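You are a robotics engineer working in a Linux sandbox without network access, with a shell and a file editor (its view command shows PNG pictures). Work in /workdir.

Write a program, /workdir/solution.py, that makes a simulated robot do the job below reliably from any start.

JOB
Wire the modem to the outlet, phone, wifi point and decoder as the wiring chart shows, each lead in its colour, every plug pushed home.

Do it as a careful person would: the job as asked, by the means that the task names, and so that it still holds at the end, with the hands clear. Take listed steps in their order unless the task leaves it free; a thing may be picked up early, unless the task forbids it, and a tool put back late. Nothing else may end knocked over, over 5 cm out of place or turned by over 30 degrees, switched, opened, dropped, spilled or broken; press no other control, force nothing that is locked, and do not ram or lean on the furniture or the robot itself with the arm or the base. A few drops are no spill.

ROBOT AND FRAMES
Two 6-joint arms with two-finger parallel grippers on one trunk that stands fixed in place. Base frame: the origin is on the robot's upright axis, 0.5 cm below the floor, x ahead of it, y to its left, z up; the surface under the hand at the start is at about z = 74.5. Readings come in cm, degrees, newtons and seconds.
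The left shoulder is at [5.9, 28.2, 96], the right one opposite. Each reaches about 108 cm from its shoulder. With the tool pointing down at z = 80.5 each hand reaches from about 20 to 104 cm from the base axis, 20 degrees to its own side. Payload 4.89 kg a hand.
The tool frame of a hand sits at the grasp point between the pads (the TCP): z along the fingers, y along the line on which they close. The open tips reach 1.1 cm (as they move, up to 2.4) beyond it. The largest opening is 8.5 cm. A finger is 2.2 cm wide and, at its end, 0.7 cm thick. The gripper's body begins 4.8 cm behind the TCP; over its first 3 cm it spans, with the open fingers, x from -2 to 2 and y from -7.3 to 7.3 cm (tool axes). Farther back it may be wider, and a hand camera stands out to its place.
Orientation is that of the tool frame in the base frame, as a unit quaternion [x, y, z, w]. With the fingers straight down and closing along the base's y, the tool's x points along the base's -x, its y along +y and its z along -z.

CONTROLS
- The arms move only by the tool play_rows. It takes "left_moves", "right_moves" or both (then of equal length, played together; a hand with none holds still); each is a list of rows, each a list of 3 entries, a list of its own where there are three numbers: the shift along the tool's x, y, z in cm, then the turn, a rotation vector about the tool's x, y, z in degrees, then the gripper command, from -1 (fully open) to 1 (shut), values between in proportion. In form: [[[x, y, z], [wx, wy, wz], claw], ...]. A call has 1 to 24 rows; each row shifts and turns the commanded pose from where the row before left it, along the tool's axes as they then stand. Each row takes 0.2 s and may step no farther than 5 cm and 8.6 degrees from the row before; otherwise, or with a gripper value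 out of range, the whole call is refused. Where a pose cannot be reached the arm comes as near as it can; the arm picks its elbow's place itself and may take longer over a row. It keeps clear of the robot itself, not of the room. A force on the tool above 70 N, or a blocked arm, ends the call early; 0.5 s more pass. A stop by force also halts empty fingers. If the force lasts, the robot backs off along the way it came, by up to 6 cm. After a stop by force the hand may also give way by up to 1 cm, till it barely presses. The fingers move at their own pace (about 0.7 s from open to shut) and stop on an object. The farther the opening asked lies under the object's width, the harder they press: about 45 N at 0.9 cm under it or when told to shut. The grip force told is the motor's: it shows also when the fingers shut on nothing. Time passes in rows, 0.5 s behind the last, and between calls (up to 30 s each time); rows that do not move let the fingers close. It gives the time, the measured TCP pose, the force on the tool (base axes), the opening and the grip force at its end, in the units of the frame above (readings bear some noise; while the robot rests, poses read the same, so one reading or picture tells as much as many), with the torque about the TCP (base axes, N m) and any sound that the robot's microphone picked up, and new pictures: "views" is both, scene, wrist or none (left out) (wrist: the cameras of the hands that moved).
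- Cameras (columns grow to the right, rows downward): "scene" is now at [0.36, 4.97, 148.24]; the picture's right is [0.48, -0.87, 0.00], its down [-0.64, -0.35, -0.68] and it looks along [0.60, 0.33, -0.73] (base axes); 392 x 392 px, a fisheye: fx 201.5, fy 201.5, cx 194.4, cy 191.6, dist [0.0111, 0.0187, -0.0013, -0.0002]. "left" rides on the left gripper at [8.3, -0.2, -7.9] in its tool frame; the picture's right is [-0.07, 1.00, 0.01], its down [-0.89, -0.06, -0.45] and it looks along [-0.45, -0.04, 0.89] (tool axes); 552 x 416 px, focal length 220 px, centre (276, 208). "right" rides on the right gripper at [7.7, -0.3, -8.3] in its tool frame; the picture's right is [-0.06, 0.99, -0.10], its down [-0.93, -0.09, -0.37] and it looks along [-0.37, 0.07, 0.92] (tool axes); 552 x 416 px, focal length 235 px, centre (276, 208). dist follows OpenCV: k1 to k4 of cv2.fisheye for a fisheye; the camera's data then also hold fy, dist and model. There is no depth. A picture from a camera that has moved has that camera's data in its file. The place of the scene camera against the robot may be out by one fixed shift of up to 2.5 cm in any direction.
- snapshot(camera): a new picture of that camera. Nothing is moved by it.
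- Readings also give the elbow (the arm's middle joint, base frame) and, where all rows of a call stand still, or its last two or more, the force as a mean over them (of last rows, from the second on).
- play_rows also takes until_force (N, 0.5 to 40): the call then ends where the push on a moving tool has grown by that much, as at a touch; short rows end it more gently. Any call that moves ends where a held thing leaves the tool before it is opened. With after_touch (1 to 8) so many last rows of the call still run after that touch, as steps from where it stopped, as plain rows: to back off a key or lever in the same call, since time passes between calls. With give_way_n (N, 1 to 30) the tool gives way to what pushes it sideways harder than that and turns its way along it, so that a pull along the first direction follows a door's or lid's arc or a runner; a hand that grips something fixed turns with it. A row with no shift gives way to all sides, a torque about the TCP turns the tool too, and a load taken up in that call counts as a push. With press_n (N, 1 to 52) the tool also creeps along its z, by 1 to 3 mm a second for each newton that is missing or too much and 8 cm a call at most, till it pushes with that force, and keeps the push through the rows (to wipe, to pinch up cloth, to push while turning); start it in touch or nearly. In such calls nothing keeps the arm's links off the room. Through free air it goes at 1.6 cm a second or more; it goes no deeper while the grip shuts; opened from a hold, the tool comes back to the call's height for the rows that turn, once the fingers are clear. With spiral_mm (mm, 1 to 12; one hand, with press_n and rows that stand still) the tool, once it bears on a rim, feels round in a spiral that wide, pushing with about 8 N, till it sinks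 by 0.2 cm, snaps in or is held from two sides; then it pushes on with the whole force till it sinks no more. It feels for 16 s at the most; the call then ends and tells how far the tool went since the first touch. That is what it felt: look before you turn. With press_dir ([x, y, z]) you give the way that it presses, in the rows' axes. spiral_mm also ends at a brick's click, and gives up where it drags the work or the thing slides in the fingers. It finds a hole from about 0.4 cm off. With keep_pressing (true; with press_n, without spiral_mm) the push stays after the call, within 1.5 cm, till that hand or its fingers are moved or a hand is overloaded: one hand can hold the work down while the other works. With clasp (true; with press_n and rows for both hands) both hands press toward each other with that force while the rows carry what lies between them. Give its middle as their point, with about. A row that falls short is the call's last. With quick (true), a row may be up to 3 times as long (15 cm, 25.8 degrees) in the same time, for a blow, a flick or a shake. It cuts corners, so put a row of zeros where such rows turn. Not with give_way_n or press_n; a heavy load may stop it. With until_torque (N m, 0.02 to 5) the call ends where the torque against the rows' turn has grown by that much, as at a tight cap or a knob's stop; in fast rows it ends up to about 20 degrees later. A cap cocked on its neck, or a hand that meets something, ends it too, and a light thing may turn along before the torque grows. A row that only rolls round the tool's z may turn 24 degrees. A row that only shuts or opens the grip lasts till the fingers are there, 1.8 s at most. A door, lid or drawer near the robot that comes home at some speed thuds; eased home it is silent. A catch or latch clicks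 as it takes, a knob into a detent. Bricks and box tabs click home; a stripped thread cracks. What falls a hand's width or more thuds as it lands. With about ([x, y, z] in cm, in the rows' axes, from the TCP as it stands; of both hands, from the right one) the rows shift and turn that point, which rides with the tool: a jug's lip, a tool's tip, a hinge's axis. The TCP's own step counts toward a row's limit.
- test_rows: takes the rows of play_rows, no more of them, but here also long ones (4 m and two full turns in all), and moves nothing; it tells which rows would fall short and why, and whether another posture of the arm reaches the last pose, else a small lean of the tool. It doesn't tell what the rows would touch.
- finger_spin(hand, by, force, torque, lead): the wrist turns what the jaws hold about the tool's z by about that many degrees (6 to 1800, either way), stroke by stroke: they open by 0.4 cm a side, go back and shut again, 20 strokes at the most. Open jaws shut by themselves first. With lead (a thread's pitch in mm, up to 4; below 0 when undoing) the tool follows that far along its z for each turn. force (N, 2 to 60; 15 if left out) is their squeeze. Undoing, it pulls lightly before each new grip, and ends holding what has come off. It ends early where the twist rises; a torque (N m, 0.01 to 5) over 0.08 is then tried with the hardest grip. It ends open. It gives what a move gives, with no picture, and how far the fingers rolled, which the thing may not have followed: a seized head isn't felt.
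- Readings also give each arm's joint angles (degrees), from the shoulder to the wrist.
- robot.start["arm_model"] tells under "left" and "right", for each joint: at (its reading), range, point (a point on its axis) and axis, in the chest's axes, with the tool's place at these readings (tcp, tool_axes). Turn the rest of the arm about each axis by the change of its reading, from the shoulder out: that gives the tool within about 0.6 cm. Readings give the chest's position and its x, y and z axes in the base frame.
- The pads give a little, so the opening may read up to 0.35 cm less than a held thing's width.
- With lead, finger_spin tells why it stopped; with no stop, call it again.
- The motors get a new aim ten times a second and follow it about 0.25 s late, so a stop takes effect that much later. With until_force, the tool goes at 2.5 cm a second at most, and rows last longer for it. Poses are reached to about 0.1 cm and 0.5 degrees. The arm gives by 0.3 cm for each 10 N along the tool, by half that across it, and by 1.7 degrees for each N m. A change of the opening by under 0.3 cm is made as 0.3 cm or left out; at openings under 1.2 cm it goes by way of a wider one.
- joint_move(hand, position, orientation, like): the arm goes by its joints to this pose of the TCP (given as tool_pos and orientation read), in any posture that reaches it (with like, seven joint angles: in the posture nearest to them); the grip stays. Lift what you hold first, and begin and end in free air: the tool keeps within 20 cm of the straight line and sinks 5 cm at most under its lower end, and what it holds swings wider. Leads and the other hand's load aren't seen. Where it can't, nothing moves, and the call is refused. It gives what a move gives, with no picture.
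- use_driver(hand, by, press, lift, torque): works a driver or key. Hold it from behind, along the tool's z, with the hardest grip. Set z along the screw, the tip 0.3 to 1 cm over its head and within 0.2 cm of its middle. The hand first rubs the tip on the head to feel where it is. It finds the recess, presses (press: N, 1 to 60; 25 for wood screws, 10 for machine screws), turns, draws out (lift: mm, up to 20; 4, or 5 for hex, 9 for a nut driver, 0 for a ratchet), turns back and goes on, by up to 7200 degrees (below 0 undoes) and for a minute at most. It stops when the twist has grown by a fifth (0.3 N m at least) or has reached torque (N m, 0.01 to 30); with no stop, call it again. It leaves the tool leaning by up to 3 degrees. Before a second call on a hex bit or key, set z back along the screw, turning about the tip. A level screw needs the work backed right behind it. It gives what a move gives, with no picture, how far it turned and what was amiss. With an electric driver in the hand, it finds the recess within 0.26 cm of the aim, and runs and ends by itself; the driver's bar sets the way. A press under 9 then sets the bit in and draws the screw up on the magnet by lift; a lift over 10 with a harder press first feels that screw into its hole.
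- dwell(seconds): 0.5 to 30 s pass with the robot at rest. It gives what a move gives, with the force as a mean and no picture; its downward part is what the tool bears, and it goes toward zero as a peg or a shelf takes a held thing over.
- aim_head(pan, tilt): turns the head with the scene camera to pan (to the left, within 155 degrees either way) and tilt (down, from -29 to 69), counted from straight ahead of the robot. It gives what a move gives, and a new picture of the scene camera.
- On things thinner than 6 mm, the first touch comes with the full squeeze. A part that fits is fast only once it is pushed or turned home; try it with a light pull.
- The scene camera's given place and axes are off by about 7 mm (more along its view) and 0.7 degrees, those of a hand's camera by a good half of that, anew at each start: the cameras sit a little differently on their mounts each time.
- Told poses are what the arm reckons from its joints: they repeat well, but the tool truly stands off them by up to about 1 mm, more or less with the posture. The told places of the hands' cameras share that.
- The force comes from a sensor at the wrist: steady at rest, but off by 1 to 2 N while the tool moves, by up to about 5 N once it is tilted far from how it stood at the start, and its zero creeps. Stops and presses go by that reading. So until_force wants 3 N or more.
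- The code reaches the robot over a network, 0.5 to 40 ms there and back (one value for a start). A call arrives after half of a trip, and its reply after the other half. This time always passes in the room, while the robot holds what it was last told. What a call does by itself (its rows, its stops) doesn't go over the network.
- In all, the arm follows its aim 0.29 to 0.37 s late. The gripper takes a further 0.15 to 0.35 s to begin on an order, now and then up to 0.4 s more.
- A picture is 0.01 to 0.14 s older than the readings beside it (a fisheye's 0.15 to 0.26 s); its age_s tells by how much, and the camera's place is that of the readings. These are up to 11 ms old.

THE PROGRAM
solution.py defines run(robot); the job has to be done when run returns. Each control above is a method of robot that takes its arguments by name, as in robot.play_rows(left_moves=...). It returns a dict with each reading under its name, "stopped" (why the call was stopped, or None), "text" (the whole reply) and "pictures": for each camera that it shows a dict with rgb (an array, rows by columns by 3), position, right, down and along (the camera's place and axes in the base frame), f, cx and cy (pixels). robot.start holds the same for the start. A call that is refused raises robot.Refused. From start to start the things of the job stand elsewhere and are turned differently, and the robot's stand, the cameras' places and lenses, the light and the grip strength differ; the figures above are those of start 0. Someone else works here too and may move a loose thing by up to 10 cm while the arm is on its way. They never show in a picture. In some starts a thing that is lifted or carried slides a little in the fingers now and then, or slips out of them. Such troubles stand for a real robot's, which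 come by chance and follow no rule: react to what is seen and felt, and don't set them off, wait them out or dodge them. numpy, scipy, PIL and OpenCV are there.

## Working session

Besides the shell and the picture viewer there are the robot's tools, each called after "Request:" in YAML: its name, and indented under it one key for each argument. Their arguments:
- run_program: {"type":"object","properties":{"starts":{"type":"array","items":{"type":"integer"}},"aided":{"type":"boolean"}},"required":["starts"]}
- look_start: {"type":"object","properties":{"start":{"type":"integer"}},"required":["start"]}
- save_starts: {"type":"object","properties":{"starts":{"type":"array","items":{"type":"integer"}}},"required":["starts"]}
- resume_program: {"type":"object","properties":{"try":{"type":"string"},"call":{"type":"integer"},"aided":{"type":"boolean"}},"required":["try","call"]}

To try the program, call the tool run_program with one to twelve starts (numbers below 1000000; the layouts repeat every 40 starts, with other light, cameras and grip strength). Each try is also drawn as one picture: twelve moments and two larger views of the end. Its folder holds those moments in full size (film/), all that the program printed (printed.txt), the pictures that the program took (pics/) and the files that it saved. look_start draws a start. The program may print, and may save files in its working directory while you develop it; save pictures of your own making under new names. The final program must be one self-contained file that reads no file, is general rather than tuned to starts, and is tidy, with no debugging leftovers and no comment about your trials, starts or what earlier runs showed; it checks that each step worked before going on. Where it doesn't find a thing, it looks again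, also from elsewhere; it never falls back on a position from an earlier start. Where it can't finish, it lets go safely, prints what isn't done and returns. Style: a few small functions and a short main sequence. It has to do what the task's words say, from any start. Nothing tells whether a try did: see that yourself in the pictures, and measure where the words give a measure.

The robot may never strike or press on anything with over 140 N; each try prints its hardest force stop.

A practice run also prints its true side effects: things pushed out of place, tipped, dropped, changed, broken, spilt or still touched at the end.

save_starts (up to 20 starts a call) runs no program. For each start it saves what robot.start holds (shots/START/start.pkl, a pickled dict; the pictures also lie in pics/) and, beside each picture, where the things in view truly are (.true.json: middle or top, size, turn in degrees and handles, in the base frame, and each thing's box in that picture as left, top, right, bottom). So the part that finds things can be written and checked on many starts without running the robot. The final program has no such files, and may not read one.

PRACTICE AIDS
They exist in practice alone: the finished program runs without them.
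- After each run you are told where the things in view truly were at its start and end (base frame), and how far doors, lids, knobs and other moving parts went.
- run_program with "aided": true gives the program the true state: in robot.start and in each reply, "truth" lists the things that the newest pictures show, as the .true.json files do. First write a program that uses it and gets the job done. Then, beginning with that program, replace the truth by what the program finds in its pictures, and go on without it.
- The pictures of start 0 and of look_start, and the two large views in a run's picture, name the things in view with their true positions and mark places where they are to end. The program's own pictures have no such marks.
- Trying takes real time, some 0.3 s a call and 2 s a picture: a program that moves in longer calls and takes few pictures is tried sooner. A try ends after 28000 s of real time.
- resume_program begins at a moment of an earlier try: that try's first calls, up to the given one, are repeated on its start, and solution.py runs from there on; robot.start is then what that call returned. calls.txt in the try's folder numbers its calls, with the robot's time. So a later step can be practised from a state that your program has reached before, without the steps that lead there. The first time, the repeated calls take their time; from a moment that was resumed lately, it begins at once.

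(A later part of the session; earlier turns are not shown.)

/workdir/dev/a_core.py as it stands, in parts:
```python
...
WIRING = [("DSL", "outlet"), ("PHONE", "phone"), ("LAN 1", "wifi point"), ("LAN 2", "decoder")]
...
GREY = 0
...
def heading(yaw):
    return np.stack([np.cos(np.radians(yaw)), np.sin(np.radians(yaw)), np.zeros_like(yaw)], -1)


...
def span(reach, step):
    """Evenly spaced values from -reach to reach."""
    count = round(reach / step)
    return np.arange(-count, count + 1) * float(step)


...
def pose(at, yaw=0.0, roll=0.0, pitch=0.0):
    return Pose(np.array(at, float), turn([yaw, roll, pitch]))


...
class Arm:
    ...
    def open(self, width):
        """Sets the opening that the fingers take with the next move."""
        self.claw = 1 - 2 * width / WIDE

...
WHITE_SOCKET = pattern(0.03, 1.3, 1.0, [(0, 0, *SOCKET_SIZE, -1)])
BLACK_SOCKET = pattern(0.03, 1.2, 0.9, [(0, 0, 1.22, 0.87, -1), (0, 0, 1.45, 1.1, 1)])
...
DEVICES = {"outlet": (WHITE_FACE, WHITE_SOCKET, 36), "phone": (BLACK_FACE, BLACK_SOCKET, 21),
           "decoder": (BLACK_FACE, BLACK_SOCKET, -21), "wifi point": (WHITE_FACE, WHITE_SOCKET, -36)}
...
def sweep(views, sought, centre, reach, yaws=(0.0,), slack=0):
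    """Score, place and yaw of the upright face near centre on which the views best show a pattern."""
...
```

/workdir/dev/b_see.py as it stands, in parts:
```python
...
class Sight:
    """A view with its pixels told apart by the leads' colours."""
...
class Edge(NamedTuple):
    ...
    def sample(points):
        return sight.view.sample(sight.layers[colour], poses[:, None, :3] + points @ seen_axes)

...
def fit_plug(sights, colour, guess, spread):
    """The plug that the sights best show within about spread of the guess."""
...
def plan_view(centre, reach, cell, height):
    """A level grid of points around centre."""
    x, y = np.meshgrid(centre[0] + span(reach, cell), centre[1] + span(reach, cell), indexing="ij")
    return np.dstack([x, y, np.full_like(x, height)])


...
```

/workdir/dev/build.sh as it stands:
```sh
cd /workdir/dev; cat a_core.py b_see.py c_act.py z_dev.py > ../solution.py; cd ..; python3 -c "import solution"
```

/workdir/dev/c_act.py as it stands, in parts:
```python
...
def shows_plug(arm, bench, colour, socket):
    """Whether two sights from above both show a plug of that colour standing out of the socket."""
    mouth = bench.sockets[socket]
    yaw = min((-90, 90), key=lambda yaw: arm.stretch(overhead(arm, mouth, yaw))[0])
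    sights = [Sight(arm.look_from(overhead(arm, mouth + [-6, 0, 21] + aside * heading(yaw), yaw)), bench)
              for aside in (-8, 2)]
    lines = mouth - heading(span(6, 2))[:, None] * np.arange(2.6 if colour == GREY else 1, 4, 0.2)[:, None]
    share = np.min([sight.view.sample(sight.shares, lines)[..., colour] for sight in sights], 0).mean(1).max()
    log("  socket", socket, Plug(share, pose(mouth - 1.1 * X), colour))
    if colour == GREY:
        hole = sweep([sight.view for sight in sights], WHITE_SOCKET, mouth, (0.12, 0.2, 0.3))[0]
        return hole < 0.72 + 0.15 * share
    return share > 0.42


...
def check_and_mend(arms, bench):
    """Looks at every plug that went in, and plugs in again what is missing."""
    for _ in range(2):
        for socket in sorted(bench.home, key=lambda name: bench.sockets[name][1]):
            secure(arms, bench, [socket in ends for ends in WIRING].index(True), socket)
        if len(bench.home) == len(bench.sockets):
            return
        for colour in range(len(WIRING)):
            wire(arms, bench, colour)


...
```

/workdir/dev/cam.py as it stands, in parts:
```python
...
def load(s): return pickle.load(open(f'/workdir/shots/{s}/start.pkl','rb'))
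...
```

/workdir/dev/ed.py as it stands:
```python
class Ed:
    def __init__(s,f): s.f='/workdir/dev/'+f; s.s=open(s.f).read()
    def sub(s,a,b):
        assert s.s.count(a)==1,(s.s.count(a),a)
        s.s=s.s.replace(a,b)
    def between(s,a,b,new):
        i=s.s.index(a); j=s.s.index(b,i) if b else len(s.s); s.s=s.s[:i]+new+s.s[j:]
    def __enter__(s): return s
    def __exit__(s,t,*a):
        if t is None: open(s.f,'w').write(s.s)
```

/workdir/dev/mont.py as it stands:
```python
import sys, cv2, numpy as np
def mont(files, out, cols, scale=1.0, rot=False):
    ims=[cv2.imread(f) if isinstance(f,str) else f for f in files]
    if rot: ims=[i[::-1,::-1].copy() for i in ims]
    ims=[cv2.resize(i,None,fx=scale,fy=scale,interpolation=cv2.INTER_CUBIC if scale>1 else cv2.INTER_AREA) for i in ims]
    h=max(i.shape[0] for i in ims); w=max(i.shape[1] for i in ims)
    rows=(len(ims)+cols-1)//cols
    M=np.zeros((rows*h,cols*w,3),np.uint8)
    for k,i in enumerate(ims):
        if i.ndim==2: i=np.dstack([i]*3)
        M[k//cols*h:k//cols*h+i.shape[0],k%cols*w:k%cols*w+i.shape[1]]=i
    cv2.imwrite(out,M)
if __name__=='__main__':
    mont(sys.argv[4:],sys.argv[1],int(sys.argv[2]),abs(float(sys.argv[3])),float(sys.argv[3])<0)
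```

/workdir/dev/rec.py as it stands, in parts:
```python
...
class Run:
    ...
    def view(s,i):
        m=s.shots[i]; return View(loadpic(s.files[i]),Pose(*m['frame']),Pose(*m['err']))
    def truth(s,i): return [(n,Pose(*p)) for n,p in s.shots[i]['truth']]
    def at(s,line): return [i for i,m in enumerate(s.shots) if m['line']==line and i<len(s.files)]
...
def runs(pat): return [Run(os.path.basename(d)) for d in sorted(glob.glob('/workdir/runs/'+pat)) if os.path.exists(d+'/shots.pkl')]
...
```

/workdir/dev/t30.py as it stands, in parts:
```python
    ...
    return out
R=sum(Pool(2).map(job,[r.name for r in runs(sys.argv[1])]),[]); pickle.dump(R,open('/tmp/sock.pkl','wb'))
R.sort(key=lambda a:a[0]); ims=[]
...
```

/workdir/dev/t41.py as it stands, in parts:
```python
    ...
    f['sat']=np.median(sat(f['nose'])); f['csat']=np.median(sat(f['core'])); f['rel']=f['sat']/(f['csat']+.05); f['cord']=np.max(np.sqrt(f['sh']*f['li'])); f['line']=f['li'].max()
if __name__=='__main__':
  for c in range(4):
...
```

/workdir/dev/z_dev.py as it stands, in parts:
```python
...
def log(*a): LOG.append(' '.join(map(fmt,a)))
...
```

Request:
run_program:
  starts: [108,112,113,114,115,116,117,118,119,120,121,122]
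  aided: true

```text
start 108: the program ran to its end; ended at 888 s after 362 calls; force stops 0; side effects: none; picture: runs/025_start108/film.png
truly, at the start (base frame, cm): grey lead middle [64.5, -37.4, 75.1]; grey plug middle [66.7, -21.3, 75.2], turned 23.0 degrees; grey plug middle [67.1, -28.1, 75.0], turned 23.0 degrees; green lead middle [58.7, 3.6, 74.7]; green plug middle [52.6, -9.4, 75.0], turned 174.0 degrees; green plug middle [62.3, -11.8, 75.0], turned -172.0 degrees; blue lead middle [55.7, -28.6, 74.7]; blue plug middle [51.1, -15.3, 75.0], turned 7.0 degrees; blue plug middle [56.0, -13.5, 75.0], turned 3.0 degrees; yellow lead middle [77.1, 6.7, 74.7]; yellow plug middle [64.8, -1.6, 75.0], turned 134.0 degrees; yellow plug middle [70.6, -7.0, 75.0], turned 142.0 degrees
truly, at the end (base frame, cm): grey lead middle [69.6, 4.2, 75.9]; grey plug middle [84.8, 14.8, 77.8], turned -103.0 degrees; green lead middle [66.0, -5.1, 76.0]; green plug middle [77.0, -17.8, 77.8], turned -104.0 degrees; blue lead middle [61.1, -35.7, 76.0]; blue plug middle [76.1, -21.6, 77.8], turned -103.0 degrees; blue plug middle [67.8, -55.1, 77.8], turned -104.0 degrees; yellow lead middle [61.5, -30.6, 76.6]; yellow plug middle [75.1, -25.5, 77.8], turned 76.0 degrees; yellow plug middle [71.5, -40.6, 77.8], turned 76.0 degrees
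All eight plugs are home.
truly - tries 12

start 112: the program ran to its end; ended at 820 s after 364 calls; force stops 0; side effects: none; picture: runs/025_start112/film.png
truly, at the start (base frame, cm): grey lead middle [73.5, -12.0, 74.8]; grey plug middle [72.6, 2.1, 75.2], turned -13.0 degrees; grey plug middle [79.2, 2.1, 75.2], turned -29.0 degrees; green lead middle [63.3, 25.3, 74.8]; green plug middle [55.7, 12.1, 75.2], turned 161.0 degrees; green plug middle [60.9, 11.3, 75.2], turned 153.0 degrees; blue lead middle [48.3, -9.7, 74.8]; blue plug middle [54.9, 5.6, 75.2], turned -33.0 degrees; blue plug middle [62.6, -5.7, 75.2], turned -47.0 degrees; yellow lead middle [70.5, 12.3, 74.8]; yellow plug middle [65.8, -1.5, 75.2], turned 143.0 degrees; yellow plug middle [69.6, -2.1, 75.2], turned 167.0 degrees
truly, at the end (base frame, cm): grey lead middle [73.0, 21.3, 76.3]; grey plug middle [88.3, 33.3, 78.0], turned -102.0 degrees; grey plug middle [82.1, 4.7, 78.0], turned -103.0 degrees; green lead middle [70.0, 13.6, 76.0]; green plug middle [81.2, 0.6, 78.0], turned -102.0 degrees; green plug middle [85.4, 19.6, 78.0], turned -102.0 degrees; blue lead middle [65.6, -17.8, 76.2]; blue plug middle [80.3, -3.4, 78.0], turned -102.0 degrees; blue plug middle [72.9, -37.0, 78.0], turned -103.0 degrees; yellow lead middle [65.1, -12.4, 76.3]; yellow plug middle [79.4, -7.4, 78.0], turned -102.0 degrees; yellow plug middle [76.2, -22.4, 78.0], turned -103.0 degrees
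All eight plugs are home.
truly wifi point tries 13

start 113: the program ran to its end; ended at 849 s after 365 calls; force stops 0; side effects: none; picture: runs/025_start113/film.png
truly, at the start (base frame, cm): grey lead middle [75.5, -9.7, 74.1]; grey plug middle [81.2, 3.3, 74.5], turned -32.0 degrees; grey plug middle [82.9, 2.9, 74.4], turned -19.0 degrees; green lead middle [51.7, 20.7, 74.1]; green plug middle [59.7, 7.1, 74.4], turned -147.0 degrees; green plug middle [65.8, 16.1, 74.4], turned -126.0 degrees; blue lead middle [63.0, -14.2, 74.1]; blue plug middle [70.0, -0.8, 74.4], turned -40.0 degrees; blue plug middle [73.7, -4.6, 74.4], turned -32.0 degrees; yellow lead middle [81.9, 26.8, 74.1]; yellow plug middle [77.5, 12.8, 74.4], turned 162.0 degrees; yellow plug middle [82.2, 12.5, 74.4], turned 158.0 degrees
truly, at the end (base frame, cm): grey lead middle [74.7, 22.8, 75.7]; grey plug middle [86.4, 9.4, 77.3], turned -85.0 degrees; grey plug middle [83.3, 38.5, 77.3], turned -82.0 degrees; green lead middle [72.2, 13.4, 75.4]; green plug middle [84.8, 24.6, 77.2], turned -83.0 degrees; blue lead middle [77.8, -17.1, 75.4]; blue plug middle [90.7, -33.0, 77.3], turned -85.0 degrees; yellow lead middle [74.6, -12.5, 75.4]; yellow plug middle [89.2, -18.1, 77.3], turned -85.0 degrees
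All eight plugs are home.
truly - tries 13

start 114: the program ran to its end; ended at 945 s after 420 calls; force stops 0; side effects: none; picture: runs/025_start114/film.png
truly, at the start (base frame, cm): grey lead middle [69.9, 0.5, 73.7]; grey plug middle [66.1, 15.6, 73.9], turned 14.0 degrees; grey plug middle [73.1, 14.0, 73.9], turned 2.0 degrees; green lead middle [57.3, 30.8, 73.7]; green plug middle [53.7, 16.7, 73.9], turned 175.0 degrees; green plug middle [58.1, 16.1, 73.9], turned 173.0 degrees; blue lead middle [69.9, -15.4, 73.6]; blue plug middle [60.4, -3.8, 73.9], turned 37.0 degrees; blue plug middle [63.3, -3.0, 74.0], turned 33.0 degrees; yellow lead middle [57.0, 41.4, 74.0]; yellow plug middle [65.6, 30.7, 73.9], turned -129.0 degrees; yellow plug middle [64.1, 29.3, 74.1], turned -157.0 degrees
truly, at the end (base frame, cm): grey lead middle [65.0, 33.3, 74.9]; grey plug middle [70.3, 54.2, 76.6], turned -78.0 degrees; grey plug middle [75.7, 25.1, 76.6], turned -77.0 degrees; green lead middle [62.4, 26.1, 74.5]; green plug middle [76.5, 21.3, 76.6], turned -79.0 degrees; green plug middle [72.9, 40.5, 76.6], turned -79.0 degrees; blue lead middle [73.3, 4.0, 75.3]; blue plug middle [77.2, 17.4, 76.7], turned -79.0 degrees; yellow lead middle [70.3, 7.3, 75.6]; yellow plug middle [80.7, -1.8, 76.6], turned -80.0 degrees; yellow plug middle [77.9, 13.5, 76.7], turned -80.0 degrees
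All eight plugs are home.
truly - tries 11

start 115: the program ran to its end; ended at 739 s after 329 calls; force stops 0; side effects: none; picture: runs/025_start115/film.png
truly, at the start (base frame, cm): grey lead middle [76.8, -26.3, 75.2]; grey plug middle [69.0, -13.7, 75.5], turned 30.0 degrees; grey plug middle [73.6, -12.1, 75.5], turned 29.0 degrees; green lead middle [68.3, 8.6, 75.2]; green plug middle [56.2, -0.2, 75.5], turned 142.0 degrees; green plug middle [69.0, -7.9, 75.5], turned -179.0 degrees; blue lead middle [49.7, -24.4, 75.4]; blue plug middle [56.3, -14.7, 75.5], turned -65.0 degrees; blue plug middle [57.8, -11.3, 75.6], turned -55.0 degrees; yellow lead middle [76.6, 8.0, 75.3]; yellow plug middle [78.7, -6.6, 75.5], turned -163.0 degrees; yellow plug middle [83.3, -5.0, 75.5], turned -163.0 degrees
truly, at the end (base frame, cm): grey lead middle [74.7, 9.4, 76.4]; grey plug middle [88.9, 21.9, 78.3], turned -97.0 degrees; green lead middle [72.1, 0.4, 76.5]; blue lead middle [72.7, -31.5, 76.7]; blue plug middle [78.7, -49.3, 78.3], turned -99.0 degrees; yellow lead middle [68.2, -24.7, 76.5]; yellow plug middle [80.9, -34.5, 78.3], turned -98.0 degrees; yellow plug middle [83.1, -19.2, 78.3], turned -98.0 degrees
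All eight plugs are home.
truly - tries 10

start 116: the program ran to its end; ended at 777 s after 335 calls; force stops 0; side effects: none; picture: runs/025_start116/film.png
truly, at the start (base frame, cm): grey lead middle [71.7, -22.5, 74.3]; grey plug middle [75.6, -6.3, 74.4], turned -24.0 degrees; grey plug middle [82.3, -14.1, 74.5], turned -20.0 degrees; green lead middle [63.4, 15.3, 74.1]; green plug middle [69.9, 1.2, 74.4], turned -140.0 degrees; green plug middle [78.7, 11.1, 74.4], turned -112.0 degrees; blue lead middle [73.9, -15.1, 74.1]; blue plug middle [64.6, -3.3, 74.4], turned 27.0 degrees; blue plug middle [67.1, -2.8, 74.4], turned 39.0 degrees; yellow lead middle [69.7, 30.8, 74.2]; yellow plug middle [69.4, 17.9, 74.4], turned -166.0 degrees; yellow plug middle [59.0, 20.7, 74.5], turned 107.0 degrees
truly, at the end (base frame, cm): grey lead middle [70.0, 27.3, 76.2]; grey plug middle [81.1, 13.8, 77.3], turned -85.0 degrees; grey plug middle [78.1, 42.9, 77.3], turned -83.0 degrees; green lead middle [66.9, 18.1, 75.4]; green plug middle [81.6, 9.7, 77.3], turned -85.0 degrees; green plug middle [79.6, 29.0, 77.3], turned -84.0 degrees; blue lead middle [72.5, -12.7, 75.5]; blue plug middle [82.0, 5.5, 77.3], turned -84.0 degrees; blue plug middle [85.5, -28.7, 77.3], turned -85.0 degrees; yellow lead middle [69.3, -8.2, 75.5]; yellow plug middle [82.4, 1.4, 77.3], turned -85.0 degrees
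All eight plugs are home.
truly - tries 11

start 117: the program ran to its end; ended at 927 s after 397 calls; force stops 0; side effects: none; picture: runs/025_start117/film.png
truly, at the start (base frame, cm): grey lead middle [72.7, -31.1, 74.0]; grey plug middle [71.0, -16.4, 74.3], turned -8.0 degrees; grey plug middle [75.3, -17.0, 74.2], turned -8.0 degrees; green lead middle [51.9, 7.1, 73.8]; green plug middle [59.9, -5.0, 74.2], turned -142.0 degrees; green plug middle [63.4, -2.3, 74.2], turned -140.0 degrees; blue lead middle [66.8, -38.3, 73.8]; blue plug middle [63.4, -22.7, 74.2], turned 2.0 degrees; blue plug middle [67.6, -25.5, 74.2], turned 12.0 degrees; yellow lead middle [75.6, 16.3, 73.8]; yellow plug middle [73.2, 1.0, 74.2], turned 170.0 degrees; yellow plug middle [79.4, 3.3, 74.2], turned 161.0 degrees
truly, at the end (base frame, cm): grey lead middle [69.0, 11.1, 76.3]; grey plug middle [80.1, 28.6, 77.0], turned 90.0 degrees; grey plug middle [80.1, -0.7, 77.0], turned -91.0 degrees; green lead middle [66.6, 6.5, 74.9]; green plug middle [80.1, 14.6, 77.0], turned -90.0 degrees; blue lead middle [68.8, -26.6, 75.3]; blue plug middle [80.1, -43.4, 77.0], turned -91.0 degrees; yellow lead middle [66.1, -21.7, 75.1]; yellow plug middle [80.1, -28.4, 77.0], turned -90.0 degrees
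All eight plugs are home.
truly - tries 13

start 118: the program ran to its end; ended at 846 s after 351 calls; force stops 0; side effects: none; picture: runs/025_start118/film.png
truly, at the start (base frame, cm): grey lead middle [61.2, -42.1, 74.2]; grey plug middle [67.7, -27.9, 74.6], turned -37.0 degrees; grey plug middle [71.6, -32.8, 74.6], turned -28.0 degrees; green lead middle [61.7, 3.6, 74.2]; green plug middle [55.8, -11.4, 74.6], turned 163.0 degrees; green plug middle [64.6, -10.1, 74.6], turned 171.0 degrees; blue lead middle [63.0, -33.9, 74.6]; blue plug middle [65.8, -20.9, 74.6], turned -26.0 degrees; blue plug middle [68.6, -19.7, 74.6], turned -20.0 degrees; yellow lead middle [71.7, 12.2, 74.2]; yellow plug middle [72.3, -3.8, 74.6], turned -174.0 degrees; yellow plug middle [78.7, 0.8, 74.6], turned -176.0 degrees
truly, at the end (base frame, cm): grey lead middle [74.5, 4.4, 76.7]; grey plug middle [84.0, 17.9, 77.4], turned -99.0 degrees; green lead middle [66.5, -3.0, 75.3]; green plug middle [81.7, 4.1, 77.4], turned -100.0 degrees; blue lead middle [66.2, -35.0, 76.8]; blue plug middle [71.7, -53.0, 77.5], turned -101.0 degrees; yellow lead middle [61.7, -28.5, 75.9]; yellow plug middle [74.3, -38.3, 77.5], turned -100.0 degrees; yellow plug middle [76.9, -23.3, 77.5], turned -100.0 degrees
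All eight plugs are home.
truly wifi point tries 11

start 119: the program ran to its end; ended at 1062 s after 429 calls; force stops 0; side effects: none; picture: runs/025_start119/film.png
truly, at the start (base frame, cm): grey lead middle [81.5, -26.1, 73.9]; grey plug middle [74.9, -12.6, 74.2], turned 26.0 degrees; grey plug middle [81.4, -11.5, 74.2], turned 23.0 degrees; green lead middle [57.3, 12.0, 73.9]; green plug middle [56.3, -1.8, 74.2], turned -163.0 degrees; green plug middle [61.2, -3.0, 74.2], turned -175.0 degrees; blue lead middle [60.1, -18.0, 73.9]; blue plug middle [68.2, -5.9, 74.2], turned -40.0 degrees; blue plug middle [71.7, -8.5, 74.2], turned -39.0 degrees; yellow lead middle [80.3, 12.4, 73.9]; yellow plug middle [74.7, 0.1, 74.2], turned 145.0 degrees; yellow plug middle [78.2, -2.5, 74.2], turned 146.0 degrees
truly, at the end (base frame, cm): grey lead middle [75.8, 18.0, 75.9]; grey plug middle [85.6, 30.6, 77.1], turned -88.0 degrees; green lead middle [72.7, 6.7, 75.2]; green plug middle [86.1, 16.6, 77.1], turned -88.0 degrees; blue lead middle [78.8, -24.5, 75.4]; blue plug middle [88.1, -41.3, 77.1], turned -89.0 degrees; yellow lead middle [79.5, -19.0, 75.1]; yellow plug middle [87.6, -26.3, 77.1], turned -88.0 degrees; yellow plug middle [87.1, -11.1, 77.1], turned -88.0 degrees
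All eight plugs are home.
truly - tries 15

start 120: the program ran to its end; ended at 812 s after 377 calls; force stops 0; side effects: none; picture: runs/025_start120/film.png
truly, at the start (base frame, cm): grey lead middle [82.0, -4.8, 75.0]; grey plug middle [77.8, 9.4, 75.3], turned 22.0 degrees; grey plug middle [76.4, 7.3, 75.2], turned 46.0 degrees; green lead middle [66.6, 33.1, 74.9]; green plug middle [60.1, 19.9, 75.2], turned 162.0 degrees; green plug middle [64.3, 18.6, 75.2], turned 161.0 degrees; blue lead middle [55.5, -8.5, 74.9]; blue plug middle [60.8, 5.1, 75.2], turned -28.0 degrees; blue plug middle [64.8, 3.1, 75.2], turned -26.0 degrees; yellow lead middle [70.5, 26.3, 74.9]; yellow plug middle [63.9, 12.9, 75.2], turned 168.0 degrees; yellow plug middle [71.0, 11.6, 75.2], turned -173.0 degrees
truly, at the end (base frame, cm): grey lead middle [68.9, 24.4, 76.4]; grey plug middle [78.4, 42.1, 78.1], turned -79.0 degrees; grey plug middle [83.5, 13.4, 78.1], turned -80.0 degrees; green lead middle [69.2, 18.8, 76.2]; green plug middle [84.3, 9.3, 78.1], turned -81.0 degrees; blue lead middle [76.9, -13.7, 76.2]; blue plug middle [85.0, 5.2, 78.1], turned -79.0 degrees; blue plug middle [91.0, -28.7, 78.1], turned -81.0 degrees; yellow lead middle [73.1, -7.5, 76.3]
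All eight plugs are home.
truly - tries 13

start 121: the program ran to its end; ended at 760 s after 319 calls; force stops 0; side effects: none; picture: runs/025_start121/film.png
truly, at the start (base frame, cm): grey lead middle [74.9, -15.4, 73.5]; grey plug middle [74.3, 0.8, 73.8], turned -7.0 degrees; grey plug middle [83.3, -4.0, 73.8], turned -16.0 degrees; green lead middle [64.6, 23.5, 73.5]; green plug middle [67.8, 9.2, 73.8], turned -159.0 degrees; green plug middle [71.9, 10.8, 73.8], turned -159.0 degrees; blue lead middle [65.8, -3.8, 73.5]; blue plug middle [57.4, 8.2, 73.8], turned 27.0 degrees; blue plug middle [61.3, 10.2, 73.8], turned 27.0 degrees; yellow lead middle [64.6, 40.2, 73.5]; yellow plug middle [68.3, 25.3, 73.8], turned -160.0 degrees; yellow plug middle [76.2, 31.0, 73.8], turned -140.0 degrees
truly, at the end (base frame, cm): grey lead middle [68.2, 31.2, 74.9]; grey plug middle [81.1, 18.9, 76.5], turned -82.0 degrees; grey plug middle [75.4, 47.7, 76.6], turned -76.0 degrees; green lead middle [66.7, 21.9, 74.7]; green plug middle [82.1, 14.9, 76.6], turned -79.0 degrees; green plug middle [78.3, 34.0, 76.6], turned -78.0 degrees; blue lead middle [75.1, -8.0, 74.8]; blue plug middle [82.9, 11.0, 76.6], turned -78.0 degrees; blue plug middle [89.4, -22.8, 76.5], turned -81.0 degrees; yellow lead middle [71.3, -2.9, 74.8]; yellow plug middle [83.6, 7.1, 76.6], turned -79.0 degrees
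All eight plugs are home.
truly - tries 10

start 122: the program ran to its end; ended at 5039 s after 2807 calls; force stops 0; side effects: none; picture: runs/025_start122/film.png
truly, at the start (base frame, cm): grey lead middle [66.9, -28.3, 74.4]; grey plug middle [62.8, -13.4, 74.8], turned 0.0 degrees; grey plug middle [73.3, -14.4, 74.8], turned 4.0 degrees; green lead middle [61.8, 25.5, 74.5]; green plug middle [60.8, 10.3, 74.8], turned -172.0 degrees; green plug middle [65.6, 11.7, 74.8], turned -180.0 degrees; blue lead middle [46.7, -14.7, 74.4]; blue plug middle [54.1, -1.8, 74.8], turned -42.0 degrees; blue plug middle [57.4, -4.8, 74.8], turned -40.0 degrees; yellow lead middle [66.9, 14.9, 74.4]; yellow plug middle [60.6, 1.3, 74.8], turned 169.0 degrees; yellow plug middle [73.0, 0.4, 74.8], turned -149.0 degrees
truly, at the end (base frame, cm): grey lead middle [67.3, 16.2, 75.9]; grey plug middle [80.7, 29.9, 77.7], turned -92.0 degrees; grey plug middle [78.9, 0.8, 77.7], turned -95.0 degrees; green lead middle [66.1, 4.8, 76.1]; green plug middle [78.3, -3.4, 77.7], turned -95.0 degrees; green plug middle [79.8, 15.9, 77.6], turned -92.0 degrees; blue lead middle [65.7, -24.2, 75.7]; blue plug middle [78.3, -7.6, 77.7], turned -92.0 degrees; blue plug middle [76.0, -41.8, 77.6], turned -95.0 degrees; yellow lead middle [65.8, -20.4, 77.4]; yellow plug middle [77.0, -27.0, 77.7], turned -91.0 degrees
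Not plugged in: PHONE, decoder
truly - tries 67
```

```bash
cd /workdir; grep -v "survey\|covered\|picture" runs/025_start122/log.txt | sed -E 's/\(true[^)]*\)//g' | cut -c1-150 | sed -n 1,110p
```

```text
modem 0.77 [78.95 -6.19 78.2 ] -4.00
calibrate left 28 0.11 0.51 [-0.54 -0.76  0.71 -0.16  0.73  0.25 -0.41 -0.09  0.28 -0.3   0.39]
outlet 0.87 0.98 [-0.14 35.5   3.61] 3.58
phone 0.83 0.89 [-0.06 21.5   3.58] 3.58
calibrate right 28 0.10 0.34 [-0.57 -0.68  0.69 -0.2   0.46 -0.43 -0.52 -0.24 -0.19 -0.01  0.39]
decoder 0.82 0.89 [ -0.   -21.5    3.58] 3.57
wifi point 0.87 0.98 [ -0.   -36.53   3.57] 3.57
TRY aside left 0
  grasp 0.11 0.11 -11.26,28.99,2.59/-79,0,5 2.00 False 0.00
  gripped -11.27,28.97,2.61/-79,-0,5 F[0 0 1] op0.4  
TRY DSL right 157.40
  close right grey:0.78@-5.50,-9.30,0.70/96,0,-0(ok) grey:0.83@-5.53,-9.28,0.87/96,-14,1(ok) False
  grasp 0.10 0.13 -5.37,-10.46,2.70/96,0,15 2.80 True 0
  gripped -5.32,-10.48,2.73/97,1,15 F[-1  0  1] op1.48  
  in hand 0.62,0.00,-2.27/-0,0,-15 0.60,0.08,-2.24/1,-0,-15
  pushed [0.79 0.   0.03] -2.82,6.24,5.64/0,-0,14 F[-11  -4   2] op1.48  
  push 28 [1.35 0.02 0.04] -2.26,6.25,5.65/0,-1,14 F[-20  -6   3] op1.48 snap 
TRY outlet left 213.30
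  close left grey:0.88@-17.95,11.32,0.70/77,0,-0(ok) grey:0.93@-18.00,11.36,0.97/78,-2,4(ok) False
  grasp 0.10 0.12 -18.22,10.19,2.70/77,0,15 2.80 True 0
  gripped -18.22,10.19,2.68/77,-0,15 F[0 0 0] op1.48  
  in hand 0.60,0.00,-2.22/-0,0,-15 0.64,0.04,-2.21/1,0,-15
  pushed [ 0.79 -0.05  0.01] -2.94,35.45,5.60/0,0,15 F[-8 -2  2] op1.48  
  push 28 [ 1.4  -0.08  0.02] -2.33,35.42,5.61/0,0,14 F[-15  -2   2] op1.48 snap 
TRY phone left 292.70
  close left green:1.08@-17.14,16.34,0.70/-87,0,-0(ok) green:1.09@-17.16,16.36,0.85/-88,-3,-0(ok) False
  grasp 0.59 0.59 -17.35,20.94,2.59/-87,0,5 2.00 False 0.00
  gripped -17.30,20.89,2.62/-87,-0,5 F[0 0 0] op0.36  
  shift to -13.22,22.04,2.59/-61,0,5
TRY phone left 332.60
  close left green:1.19@-11.07,18.00,0.70/-63,0,-0(ok) green:1.23@-11.10,18.01,0.99/-63,-0,4(ok) False
  grasp 0.10 0.10 -11.59,19.03,2.70/-63,0,15 2.80 True 0
  gripped -11.62,19.03,2.73/-63,-0,15 F[ 0 -1  1] op1.48  
  in hand 0.61,0.00,-2.27/-0,0,-15 0.68,-0.07,-2.21/-0,-0,-15
  pushed [ 0.95 -0.04 -0.01] -2.70,21.46,5.60/-0,0,15 F[-10  -1   2] op1.48  
  push 28 [ 1.36 -0.06  0.03] -2.29,21.44,5.64/0,0,14 F[-24   0   4] op1.48 snap 
TRY PHONE left 375.10
  close left green:1.17@-16.61,11.81,0.70/-70,0,-0(ok) green:1.19@-16.63,11.83,0.94/-70,2,3(ok) False
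  grasp 0.50 0.50 -17.01,12.90,2.70/-70,0,15 2.80 True 2.60
  gripped -16.99,12.89,2.75/-70,-0,15 F[ 0 -1  1] op1.48  
  slid 0.90 0.57,-0.00,-2.28/-0,0,-15 0.62,0.05,-2.16/-0,-0,-15
  in hand 0.57,-0.00,-2.28/-0,0,-15 0.65,-0.08,-2.16/0,-0,-15
  pushed [ 0.81  0.01 -0.01] -2.76,2.09,5.62/-0,-0,15 F[-9 -1  2] op1.48  
  push 28 [ 1.37 -0.04 -0.01] -2.19,2.03,5.62/0,-0,14 F[-22   1   4] op1.48 snap 
TRY wifi point right 432.30
  close right blue:1.01@-19.79,15.17,0.70/84,0,-0(ok) blue:1.04@-19.81,15.16,0.94/85,-1,2(ok) False
  grasp 0.14 0.20 -19.90,14.02,2.70/84,0,15 2.10 True 0
  gripped -19.84,14.06,2.71/84,-0,15 F[0 0 1] op1.48  
  carry stopped -16.14,-3.76,7.31/55,-0,16 F[2 3 0] op1.48  stopped in row 5 (right hand): the force on the tool changed by as much as was asked; the 
  carry stopped -16.00,-3.68,10.98/55,-0,16 F[ 5  4 -2] op1.48  stopped in row 4 (right hand): the force on the tool changed by as much as was asked; 
  shift to -27.12,18.41,2.70/109,0,15
  carry stopped -15.97,-3.60,11.57/55,-0,16 F[ 7  6 -4] op1.48  stopped in row 1 (right hand): the force on the tool changed by as much as was asked; 
  carry stopped -15.91,-3.56,11.95/55,-0,16 F[ 8  6 -5] op1.48  stopped in row 1 (right hand): the force on the tool changed by as much as was asked; 
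  hooked -15.80,-3.35,12.62/55,0,16 F[ 6  8 -6] op8.52  stopped in row 1 (right hand): the force on the tool changed by as much as was asked; the 
TRY wifi point right 499.70
  close right blue:0.53@-12.81,-0.84,0.70/35,0,-0(ok) blue:0.54@-12.82,-0.85,0.83/35,2,3(ok) False
TRY wifi point right 574.00
  close right blue:0.57@-12.80,-0.86,0.70/35,0,-0(ok) blue:0.58@-12.79,-0.85,0.76/35,1,3(ok) False
  grasp 0.75 0.75 -18.95,-5.33,2.59/39,-0,5 2.00 False 0.00
  gripped -19.02,-5.32,2.67/39,-0,5 F[0 0 1] op0.4  
  shift to -18.23,-11.14,2.59/-15,-0,5
TRY wifi point right 623.90
  close right blue:1.06@-10.70,-13.14,0.70/-13,0,-0(ok) blue:1.08@-10.73,-13.15,0.87/-14,-4,5(ok) False
  grasp 0.10 0.10 -11.83,-12.88,2.70/-13,0,15 2.80 True 0
  gripped -11.90,-12.94,2.66/-13,0,15 F[ 0 -1  2] op1.48  
  in hand 0.66,0.00,-2.21/-0,0,-15 0.70,0.07,-2.16/-1,-0,-15
  pushed [0.83 0.04 0.05] -2.80,-36.49,5.58/-0,0,15 F[-9  0  2] op1.48  
  push 28 [1.3  0.03 0.04] -2.33,-36.50,5.57/-0,-0,14 F[-20  -1   3] op1.48 snap 
TRY LAN 1 right 679.00
  close right blue:1.01@-28.90,3.78,0.70/103,0,-0(ok) blue:1.05@-28.93,3.79,0.96/103,-3,4(ok) False
  grasp 0.73 0.73 -26.29,-7.52,2.59/103,0,5 2.00 False 0.00
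  gripped -26.36,-7.55,2.59/102,0,5 F[ 0 -1  0] op0.4  
  shift to -34.00,-17.42,2.59/103,0,5
TRY LAN 1 right 716.60
  close right blue:0.95@-35.58,-6.75,0.70/112,0,-0(ok) blue:0.97@-35.61,-6.74,0.89/112,0,3(ok) False
  grasp 0.14 0.26 -35.15,-7.82,2.70/112,0,15 2.10 True 0
  gripped -35.08,-7.81,3.07/112,-0,15 F[1 1 4] op1.48  
  in hand 0.51,0.00,-2.60/-0,0,-15 0.26,-0.00,-2.47/1,0,-15
  pushed [1.02 0.01 0.  ] -2.57,-2.07,5.95/-0,-1,15 F[-9 -1  1] op1.48  
  push 28 [ 1.59 -0.    0.04] -2.00,-2.08,5.99/-0,-1,14 F[-19  -4   4] op1.48 snap 
TRY LAN 2 right 770.10
  close right yellow:1.07@-32.33,-11.87,0.70/-75,0,-0(ok) yellow:1.09@-32.35,-11.86,0.86/-75,4,3(ok) False
  grasp 0.10 0.10 -32.64,-10.75,2.70/-75,0,15 2.80 True 0
  gripped -32.70,-10.70,2.66/-75,-0,15 F[ 0 -1  0] op1.48  
  in hand 0.69,0.00,-2.21/-0,0,-15 0.71,0.02,-2.20/-0,0,-15
  pushed [0.82 0.03 0.04] -2.82,-6.20,5.58/-0,-0,14 F[-10  -1   1] op1.48  
  push 28 [1.34 0.01 0.05] -2.30,-6.22,5.59/-0,-0,14 F[-22  -2   3] op1.48 snap 
TRY decoder right 819.60
  close right yellow:1.05@-38.35,-12.04,0.70/-130,0,-0(ok) yellow:1.06@-38.37,-12.05,0.83/-130,1,1(ok) False
  grasp 0.10 0.10 -37.60,-11.15,2.70/-130,0,15 2.80 True 0
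  gripped -37.58,-11.13,2.71/-130,-0,15 F[ 0 -1  0] op1.48  
  in hand 0.62,0.00,-2.25/-0,0,-15 0.61,0.03,-2.23/-0,0,-15
  pushed [ 0.7   0.02 -0.02] -2.91,-21.48,5.57/-0,0,15 F[-6 -1  2] op1.48  
  push 28 [ 1.35  0.   -0.  ] -2.27,-21.50,5.59/-0,0,14 F[-14  -1   2] op1.48 snap 
  socket wifi point blue:0.79@-1.10,-36.53,3.57/-0,0,-0(ok)
  socket decoder yellow:0.35@-1.10,-21.50,3.58/-0,0,-0(ok)
  socket LAN 2 yellow:0.69@-1.10,-6.23,3.57/-0,0,-0(ok)
  socket LAN 1 blue:0.75@-1.10,-2.08,3.57/-0,0,-0(ok)
  socket PHONE green:0.61@-1.10,2.08,3.57/-0,0,-0(ok)
  socket DSL grey:0.53@-1.10,6.23,3.57/-0,0,-0(ok)
  socket phone green:1.00@-1.16,21.50,3.58/-0,0,-0(ok)
  socket outlet grey:0.96@-1.24,35.50,3.61/-0,0,-0(ok)
TRY decoder right 977.50
  close right yellow:0.06@13.19,-27.06,0.70/11,0,-0(FALSE) yellow:0.50@14.97,-22.36,5.58/23,-20,13(FALSE) True
TRY draw right 0
  grasp 0.16 0.16 -10.44,-20.86,2.59/156,0,5 2.00 False 0.00
  gripped -10.36,-20.88,2.54/156,-0,5 F[1 0 0] op0.36  
  shift to -23.13,-24.16,2.59/50,0,5
  carry stopped -10.28,-20.95,5.23/156,-0,5 F[ 5  0 -3] op0.36  stopped in row 3 (right hand): the force on the tool changed by as much as was asked; 
  carry stopped -10.14,-20.94,5.83/156,-0,5 F[ 7 -1 -5] op0.36  stopped in row 1 (right hand): the force on the tool changed by as much as was asked; 
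```

View /workdir/runs/025_start122/film.png

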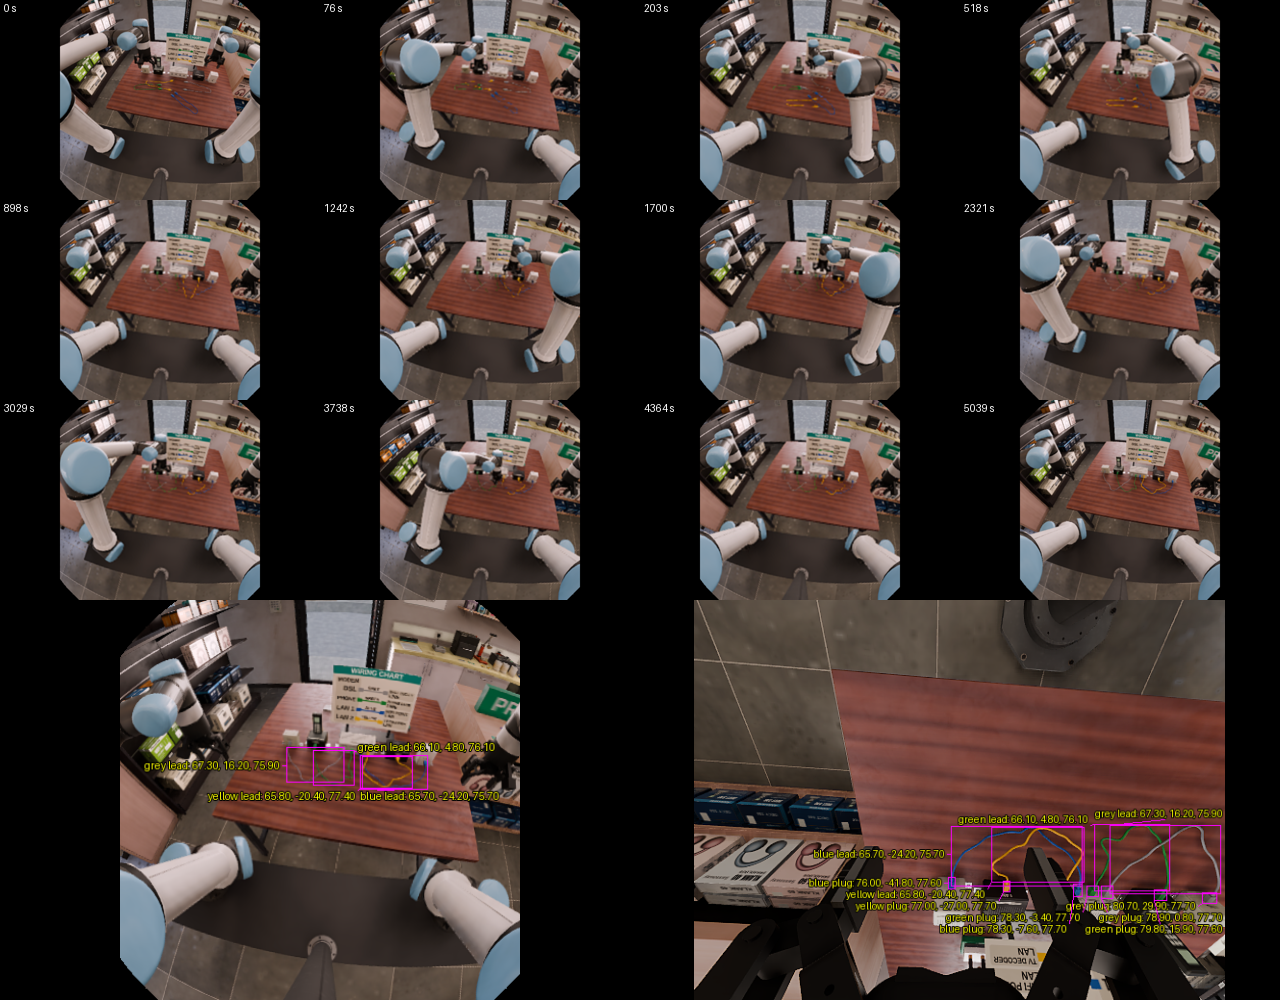

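```bash
cd /workdir/dev; grep "  socket" ../runs/025_start122/log.txt | cut -c1-32 | tr '\n' ';'; echo; cat > t43.py <<'E'
"""socket check cues"""
from rec import *
from multiprocessing import Pool
cv2.setNumThreads(1)
def job(a):
    name,l=a; r=Run(name); I=r.at(l)[-2:]
    if len(I)<2: return []
    m=re.match(r'  socket (.*) (\w+):',r.log[l]); so=m[1]; r.bench.home=r.shots[I[0]]['home']; V=[r.view(i) for i in I]
    if abs(V[0].camera.at[2]-25)>2: return []
    S=[Sight(v,r.bench) for v in V]; out=[]
    T=r.truth(I[0])+r.truth(I[1])
    for k,mouth in r.bench.sockets.items():
        if k!=so and (k in r.bench.home or np.linalg.norm(mouth-r.bench.sockets[so])>5): continue
        c=[k in e for e in WIRING].index(True)
        lines=mouth-heading(span(6,2))[:,None]*np.arange(2.6 if c==GREY else 1,4,.2)[:,None]
        P=[s.view.sample(s.shares,lines)[...,c] for s in S]
        hole=sweep(V,DEVICES.get(k,(0,WHITE_SOCKET))[1],mouth,(.12,.2,.3))[0]
        fit=fit_plug(S,c,pose(mouth-1.1*X),[.05,.05,.05,2,0,2])
        g=plan_view(mouth-2*X,3.5,.07,mouth[2])[::-1,::-1]; im=np.hstack([v.sample(v.rgb,g)[...,::-1] for v in V])
        true=any(n==NAMES[c] and np.linalg.norm(p.at-mouth+1.4*X)<1 for n,p in T)
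        out.append(dict(name=name,l=l,k=k,c=c,true=true,share=np.min(P,0).mean(1).max(),mean=np.mean(P,0).mean(1).max(),hole=hole,fit=fit.score,im=im))
    return out
if __name__=='__main__':
    J=[(q.name,l) for q in runs('0[12][0-9]_*') if q.name>'014' and q.bench for l in q.lines('  socket')]
    print(len(J)); pickle.dump(sum(Pool(2).map(job,J,8),[]),open('/tmp/sock.pkl','wb'))
E
time timeout 560 python3 t43.py
```

```text
  socket wifi point blue:0.79@-1;  socket decoder yellow:0.35@-1.;  socket LAN 2 yellow:0.69@-1.10;  socket LAN 1 blue:0.75@-1.10,-;  socket PHONE green:0.61@-1.10,;  socket DSL grey:0.53@-1.10,6.2;  socket phone green:1.00@-1.16,;  socket outlet grey:0.96@-1.24,;  socket wifi point blue:0.74@-1;  socket LAN 2 yellow:0.63@-1.10;  socket LAN 1 blue:0.68@-1.10,-;  socket PHONE green:0.24@-1.10,;  socket DSL grey:0.53@-1.10,6.2;  socket phone green:1.00@-1.16,;  socket outlet grey:0.96@-1.24,;
735
real	2m26.714s
user	4m36.045s
sys	0m8.012s
```

```bash
cd /workdir/dev; cat > t44.py <<'E'
import pickle,numpy as np,cv2
from mont import mont
np.set_printoptions(precision=2,suppress=True)
F=pickle.load(open('/tmp/sock.pkl','rb'))
for k in sorted({f['k'] for f in F}):
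    for t in (1,0):
        G=[f for f in F if f['k']==k and f['true']==t]
        if G: print(k,t,len(G),*[f"{q}{np.percentile([f[q] for f in G],[0,5,50,95,100])}" for q in ('share','hole','fit')])
def show(G):
    o=[]
    for f in G:
        im=f['im'].copy(); cv2.putText(im,f"{f['k'][:5]} {int(f['true'])} s{f['share']:.2f} h{f['hole']:.2f} f{f['fit']:.2f}",(1,96),0,.36,(255,255,0)); o.append(im)
    return o
mont(show(sorted([f for f in F if f['true'] and f['c']],key=lambda f:f['share'])[:21])+show([f for f in F if not f['true']][:21]),'/workdir/v/a.png',7)
E
python3 t44.py
```

```text
DSL 1 88 share[0.44 0.68 0.92 0.98 0.99] hole[-0.16  0.06  0.32  0.54  0.59] fit[0.23 0.37 0.71 0.81 0.88]
DSL 0 12 share[0.   0.   0.   0.77 0.86] hole[0.91 0.92 0.95 0.97 0.97] fit[0.07 0.07 0.21 0.32 0.35]
LAN 1 1 90 share[0.68 0.89 0.98 1.   1.  ] hole[0.14 0.53 0.61 0.65 0.67] fit[0.59 0.88 1.09 1.17 1.2 ]
LAN 1 0 8 share[0. 0. 0. 0. 0.] hole[0.55 0.55 0.84 0.96 0.96] fit[0.03 0.03 0.05 0.06 0.06]
LAN 2 1 88 share[0.53 0.69 1.   1.   1.  ] hole[-0.25 -0.21 -0.07  0.13  0.33] fit[0.64 0.68 0.94 1.11 1.2 ]
LAN 2 0 8 share[0. 0. 0. 0. 0.] hole[0.55 0.56 0.92 0.96 0.96] fit[0.04 0.04 0.05 0.08 0.09]
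PHONE 1 92 share[0.24 0.65 0.99 1.   1.  ] hole[0.25 0.47 0.59 0.64 0.67] fit[0.26 0.52 0.98 1.09 1.15]
PHONE 0 9 share[0. 0. 0. 0. 0.] hole[0.64 0.64 0.93 0.96 0.96] fit[0.04 0.04 0.05 0.06 0.06]
decoder 1 86 share[0.35 0.74 1.   1.   1.  ] hole[0.32 0.34 0.39 0.44 0.46] fit[0.39 0.91 1.17 1.26 1.28]
outlet 1 88 share[0.21 0.6  0.91 0.97 0.99] hole[-0.14  0.12  0.41  0.6   0.65] fit[0.21 0.37 0.7  0.81 0.88]
outlet 0 1 share[0. 0. 0. 0. 0.] hole[0.97 0.97 0.97 0.97 0.97] fit[0.06 0.06 0.06 0.06 0.06]
phone 1 90 share[0.58 0.78 0.98 1.   1.  ] hole[0.27 0.31 0.39 0.46 0.49] fit[0.43 0.66 1.05 1.16 1.21]
phone 0 4 share[0.   0.   0.11 0.24 0.24] hole[0.65 0.65 0.71 0.75 0.76] fit[0.04 0.05 0.15 0.2  0.2 ]
wifi point 1 91 share[0.74 0.85 0.97 1.   1.  ] hole[0.47 0.57 0.63 0.66 0.69] fit[0.71 0.86 1.07 1.17 1.18]
wifi point 0 5 share[0.   0.   0.   0.54 0.56] hole[0.9  0.91 0.95 0.97 0.97] fit[0.04 0.04 0.04 0.26 0.27]
```

View /workdir/v/a.png

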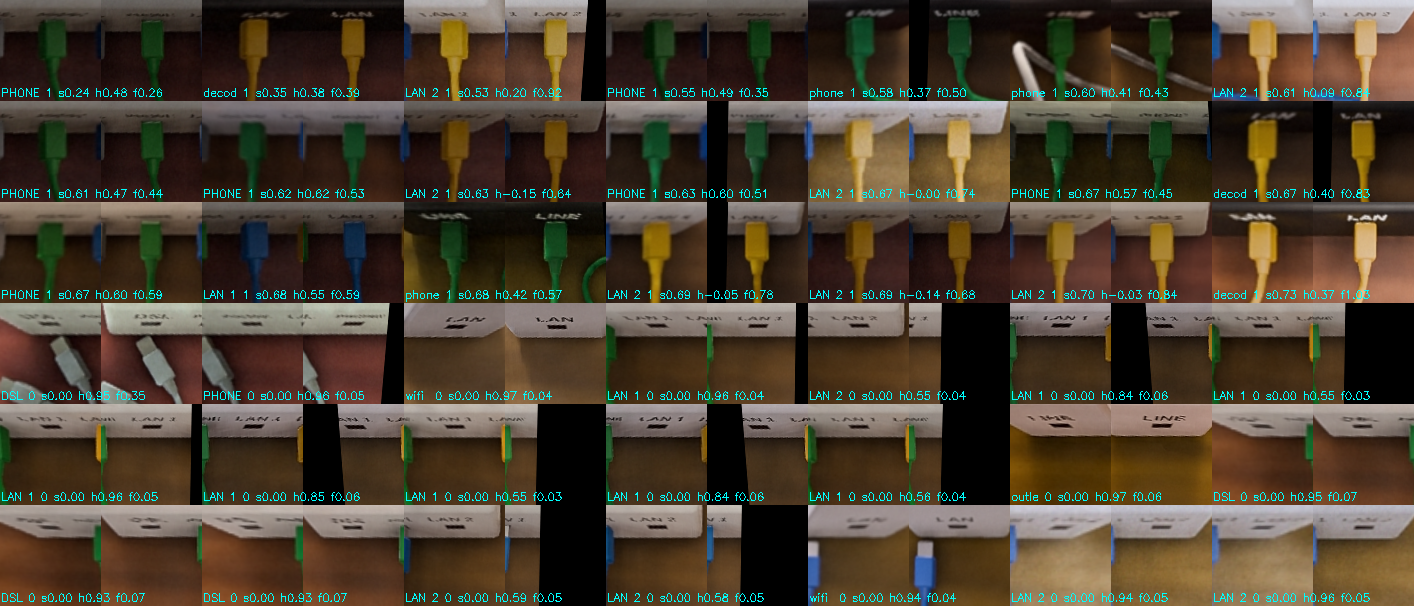

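```bash
cd /workdir/dev; python3 - <<'E'
from ed import Ed
with Ed('c_act.py') as e:
    e.sub('''    """Whether two sights from above both show a plug of that colour standing out of the socket."""''',
          '''    """Whether two sights from above show the socket's hole filled; the lead's colour before it counts too."""''')
    e.sub('''    if colour == GREY:
        hole = sweep([sight.view for sight in sights], WHITE_SOCKET, mouth, (0.12, 0.2, 0.3))[0]
        return hole < 0.72 + 0.15 * share
    return share > 0.42
''','''    black = socket in DEVICES and DEVICES[socket][1] is BLACK_SOCKET
    empty, limit = (BLACK_SOCKET, 0.48) if black else (WHITE_SOCKET, 0.7)
    return sweep([sight.view for sight in sights], empty, mouth, (0.12, 0.2, 0.3))[0] < limit + 0.15 * share
''')
    e.sub('''    """Looks at every plug that went in, and plugs in again what is missing."""''','''    """Looks at every socket, and plugs in what is missing."""''')
    e.sub("        for socket in sorted(bench.home, key=","        for socket in sorted(bench.sockets, key=")
import pickle,numpy as np
F=pickle.load(open('/tmp/sock.pkl','rb'))
for b in (0,1):
  for t in (1,0):
    print(b,t,np.sort([(.48 if b else .7)+.15*f['share']-f['hole'] for f in F if f['true']==t and (f['k'] in('phone','decoder'))==b]).round(2)[::(1 if t else -1)][:10])
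E
sh build.sh
```

```text
0 1 [0.14 0.17 0.18 0.18 0.18 0.18 0.18 0.18 0.18 0.18]
0 0 [ 0.15  0.15  0.15  0.14  0.12  0.11  0.06  0.06  0.02 -0.08]
1 1 [0.13 0.14 0.14 0.14 0.14 0.15 0.16 0.16 0.16 0.17]
1 0 [-0.13 -0.18 -0.24 -0.28]
```

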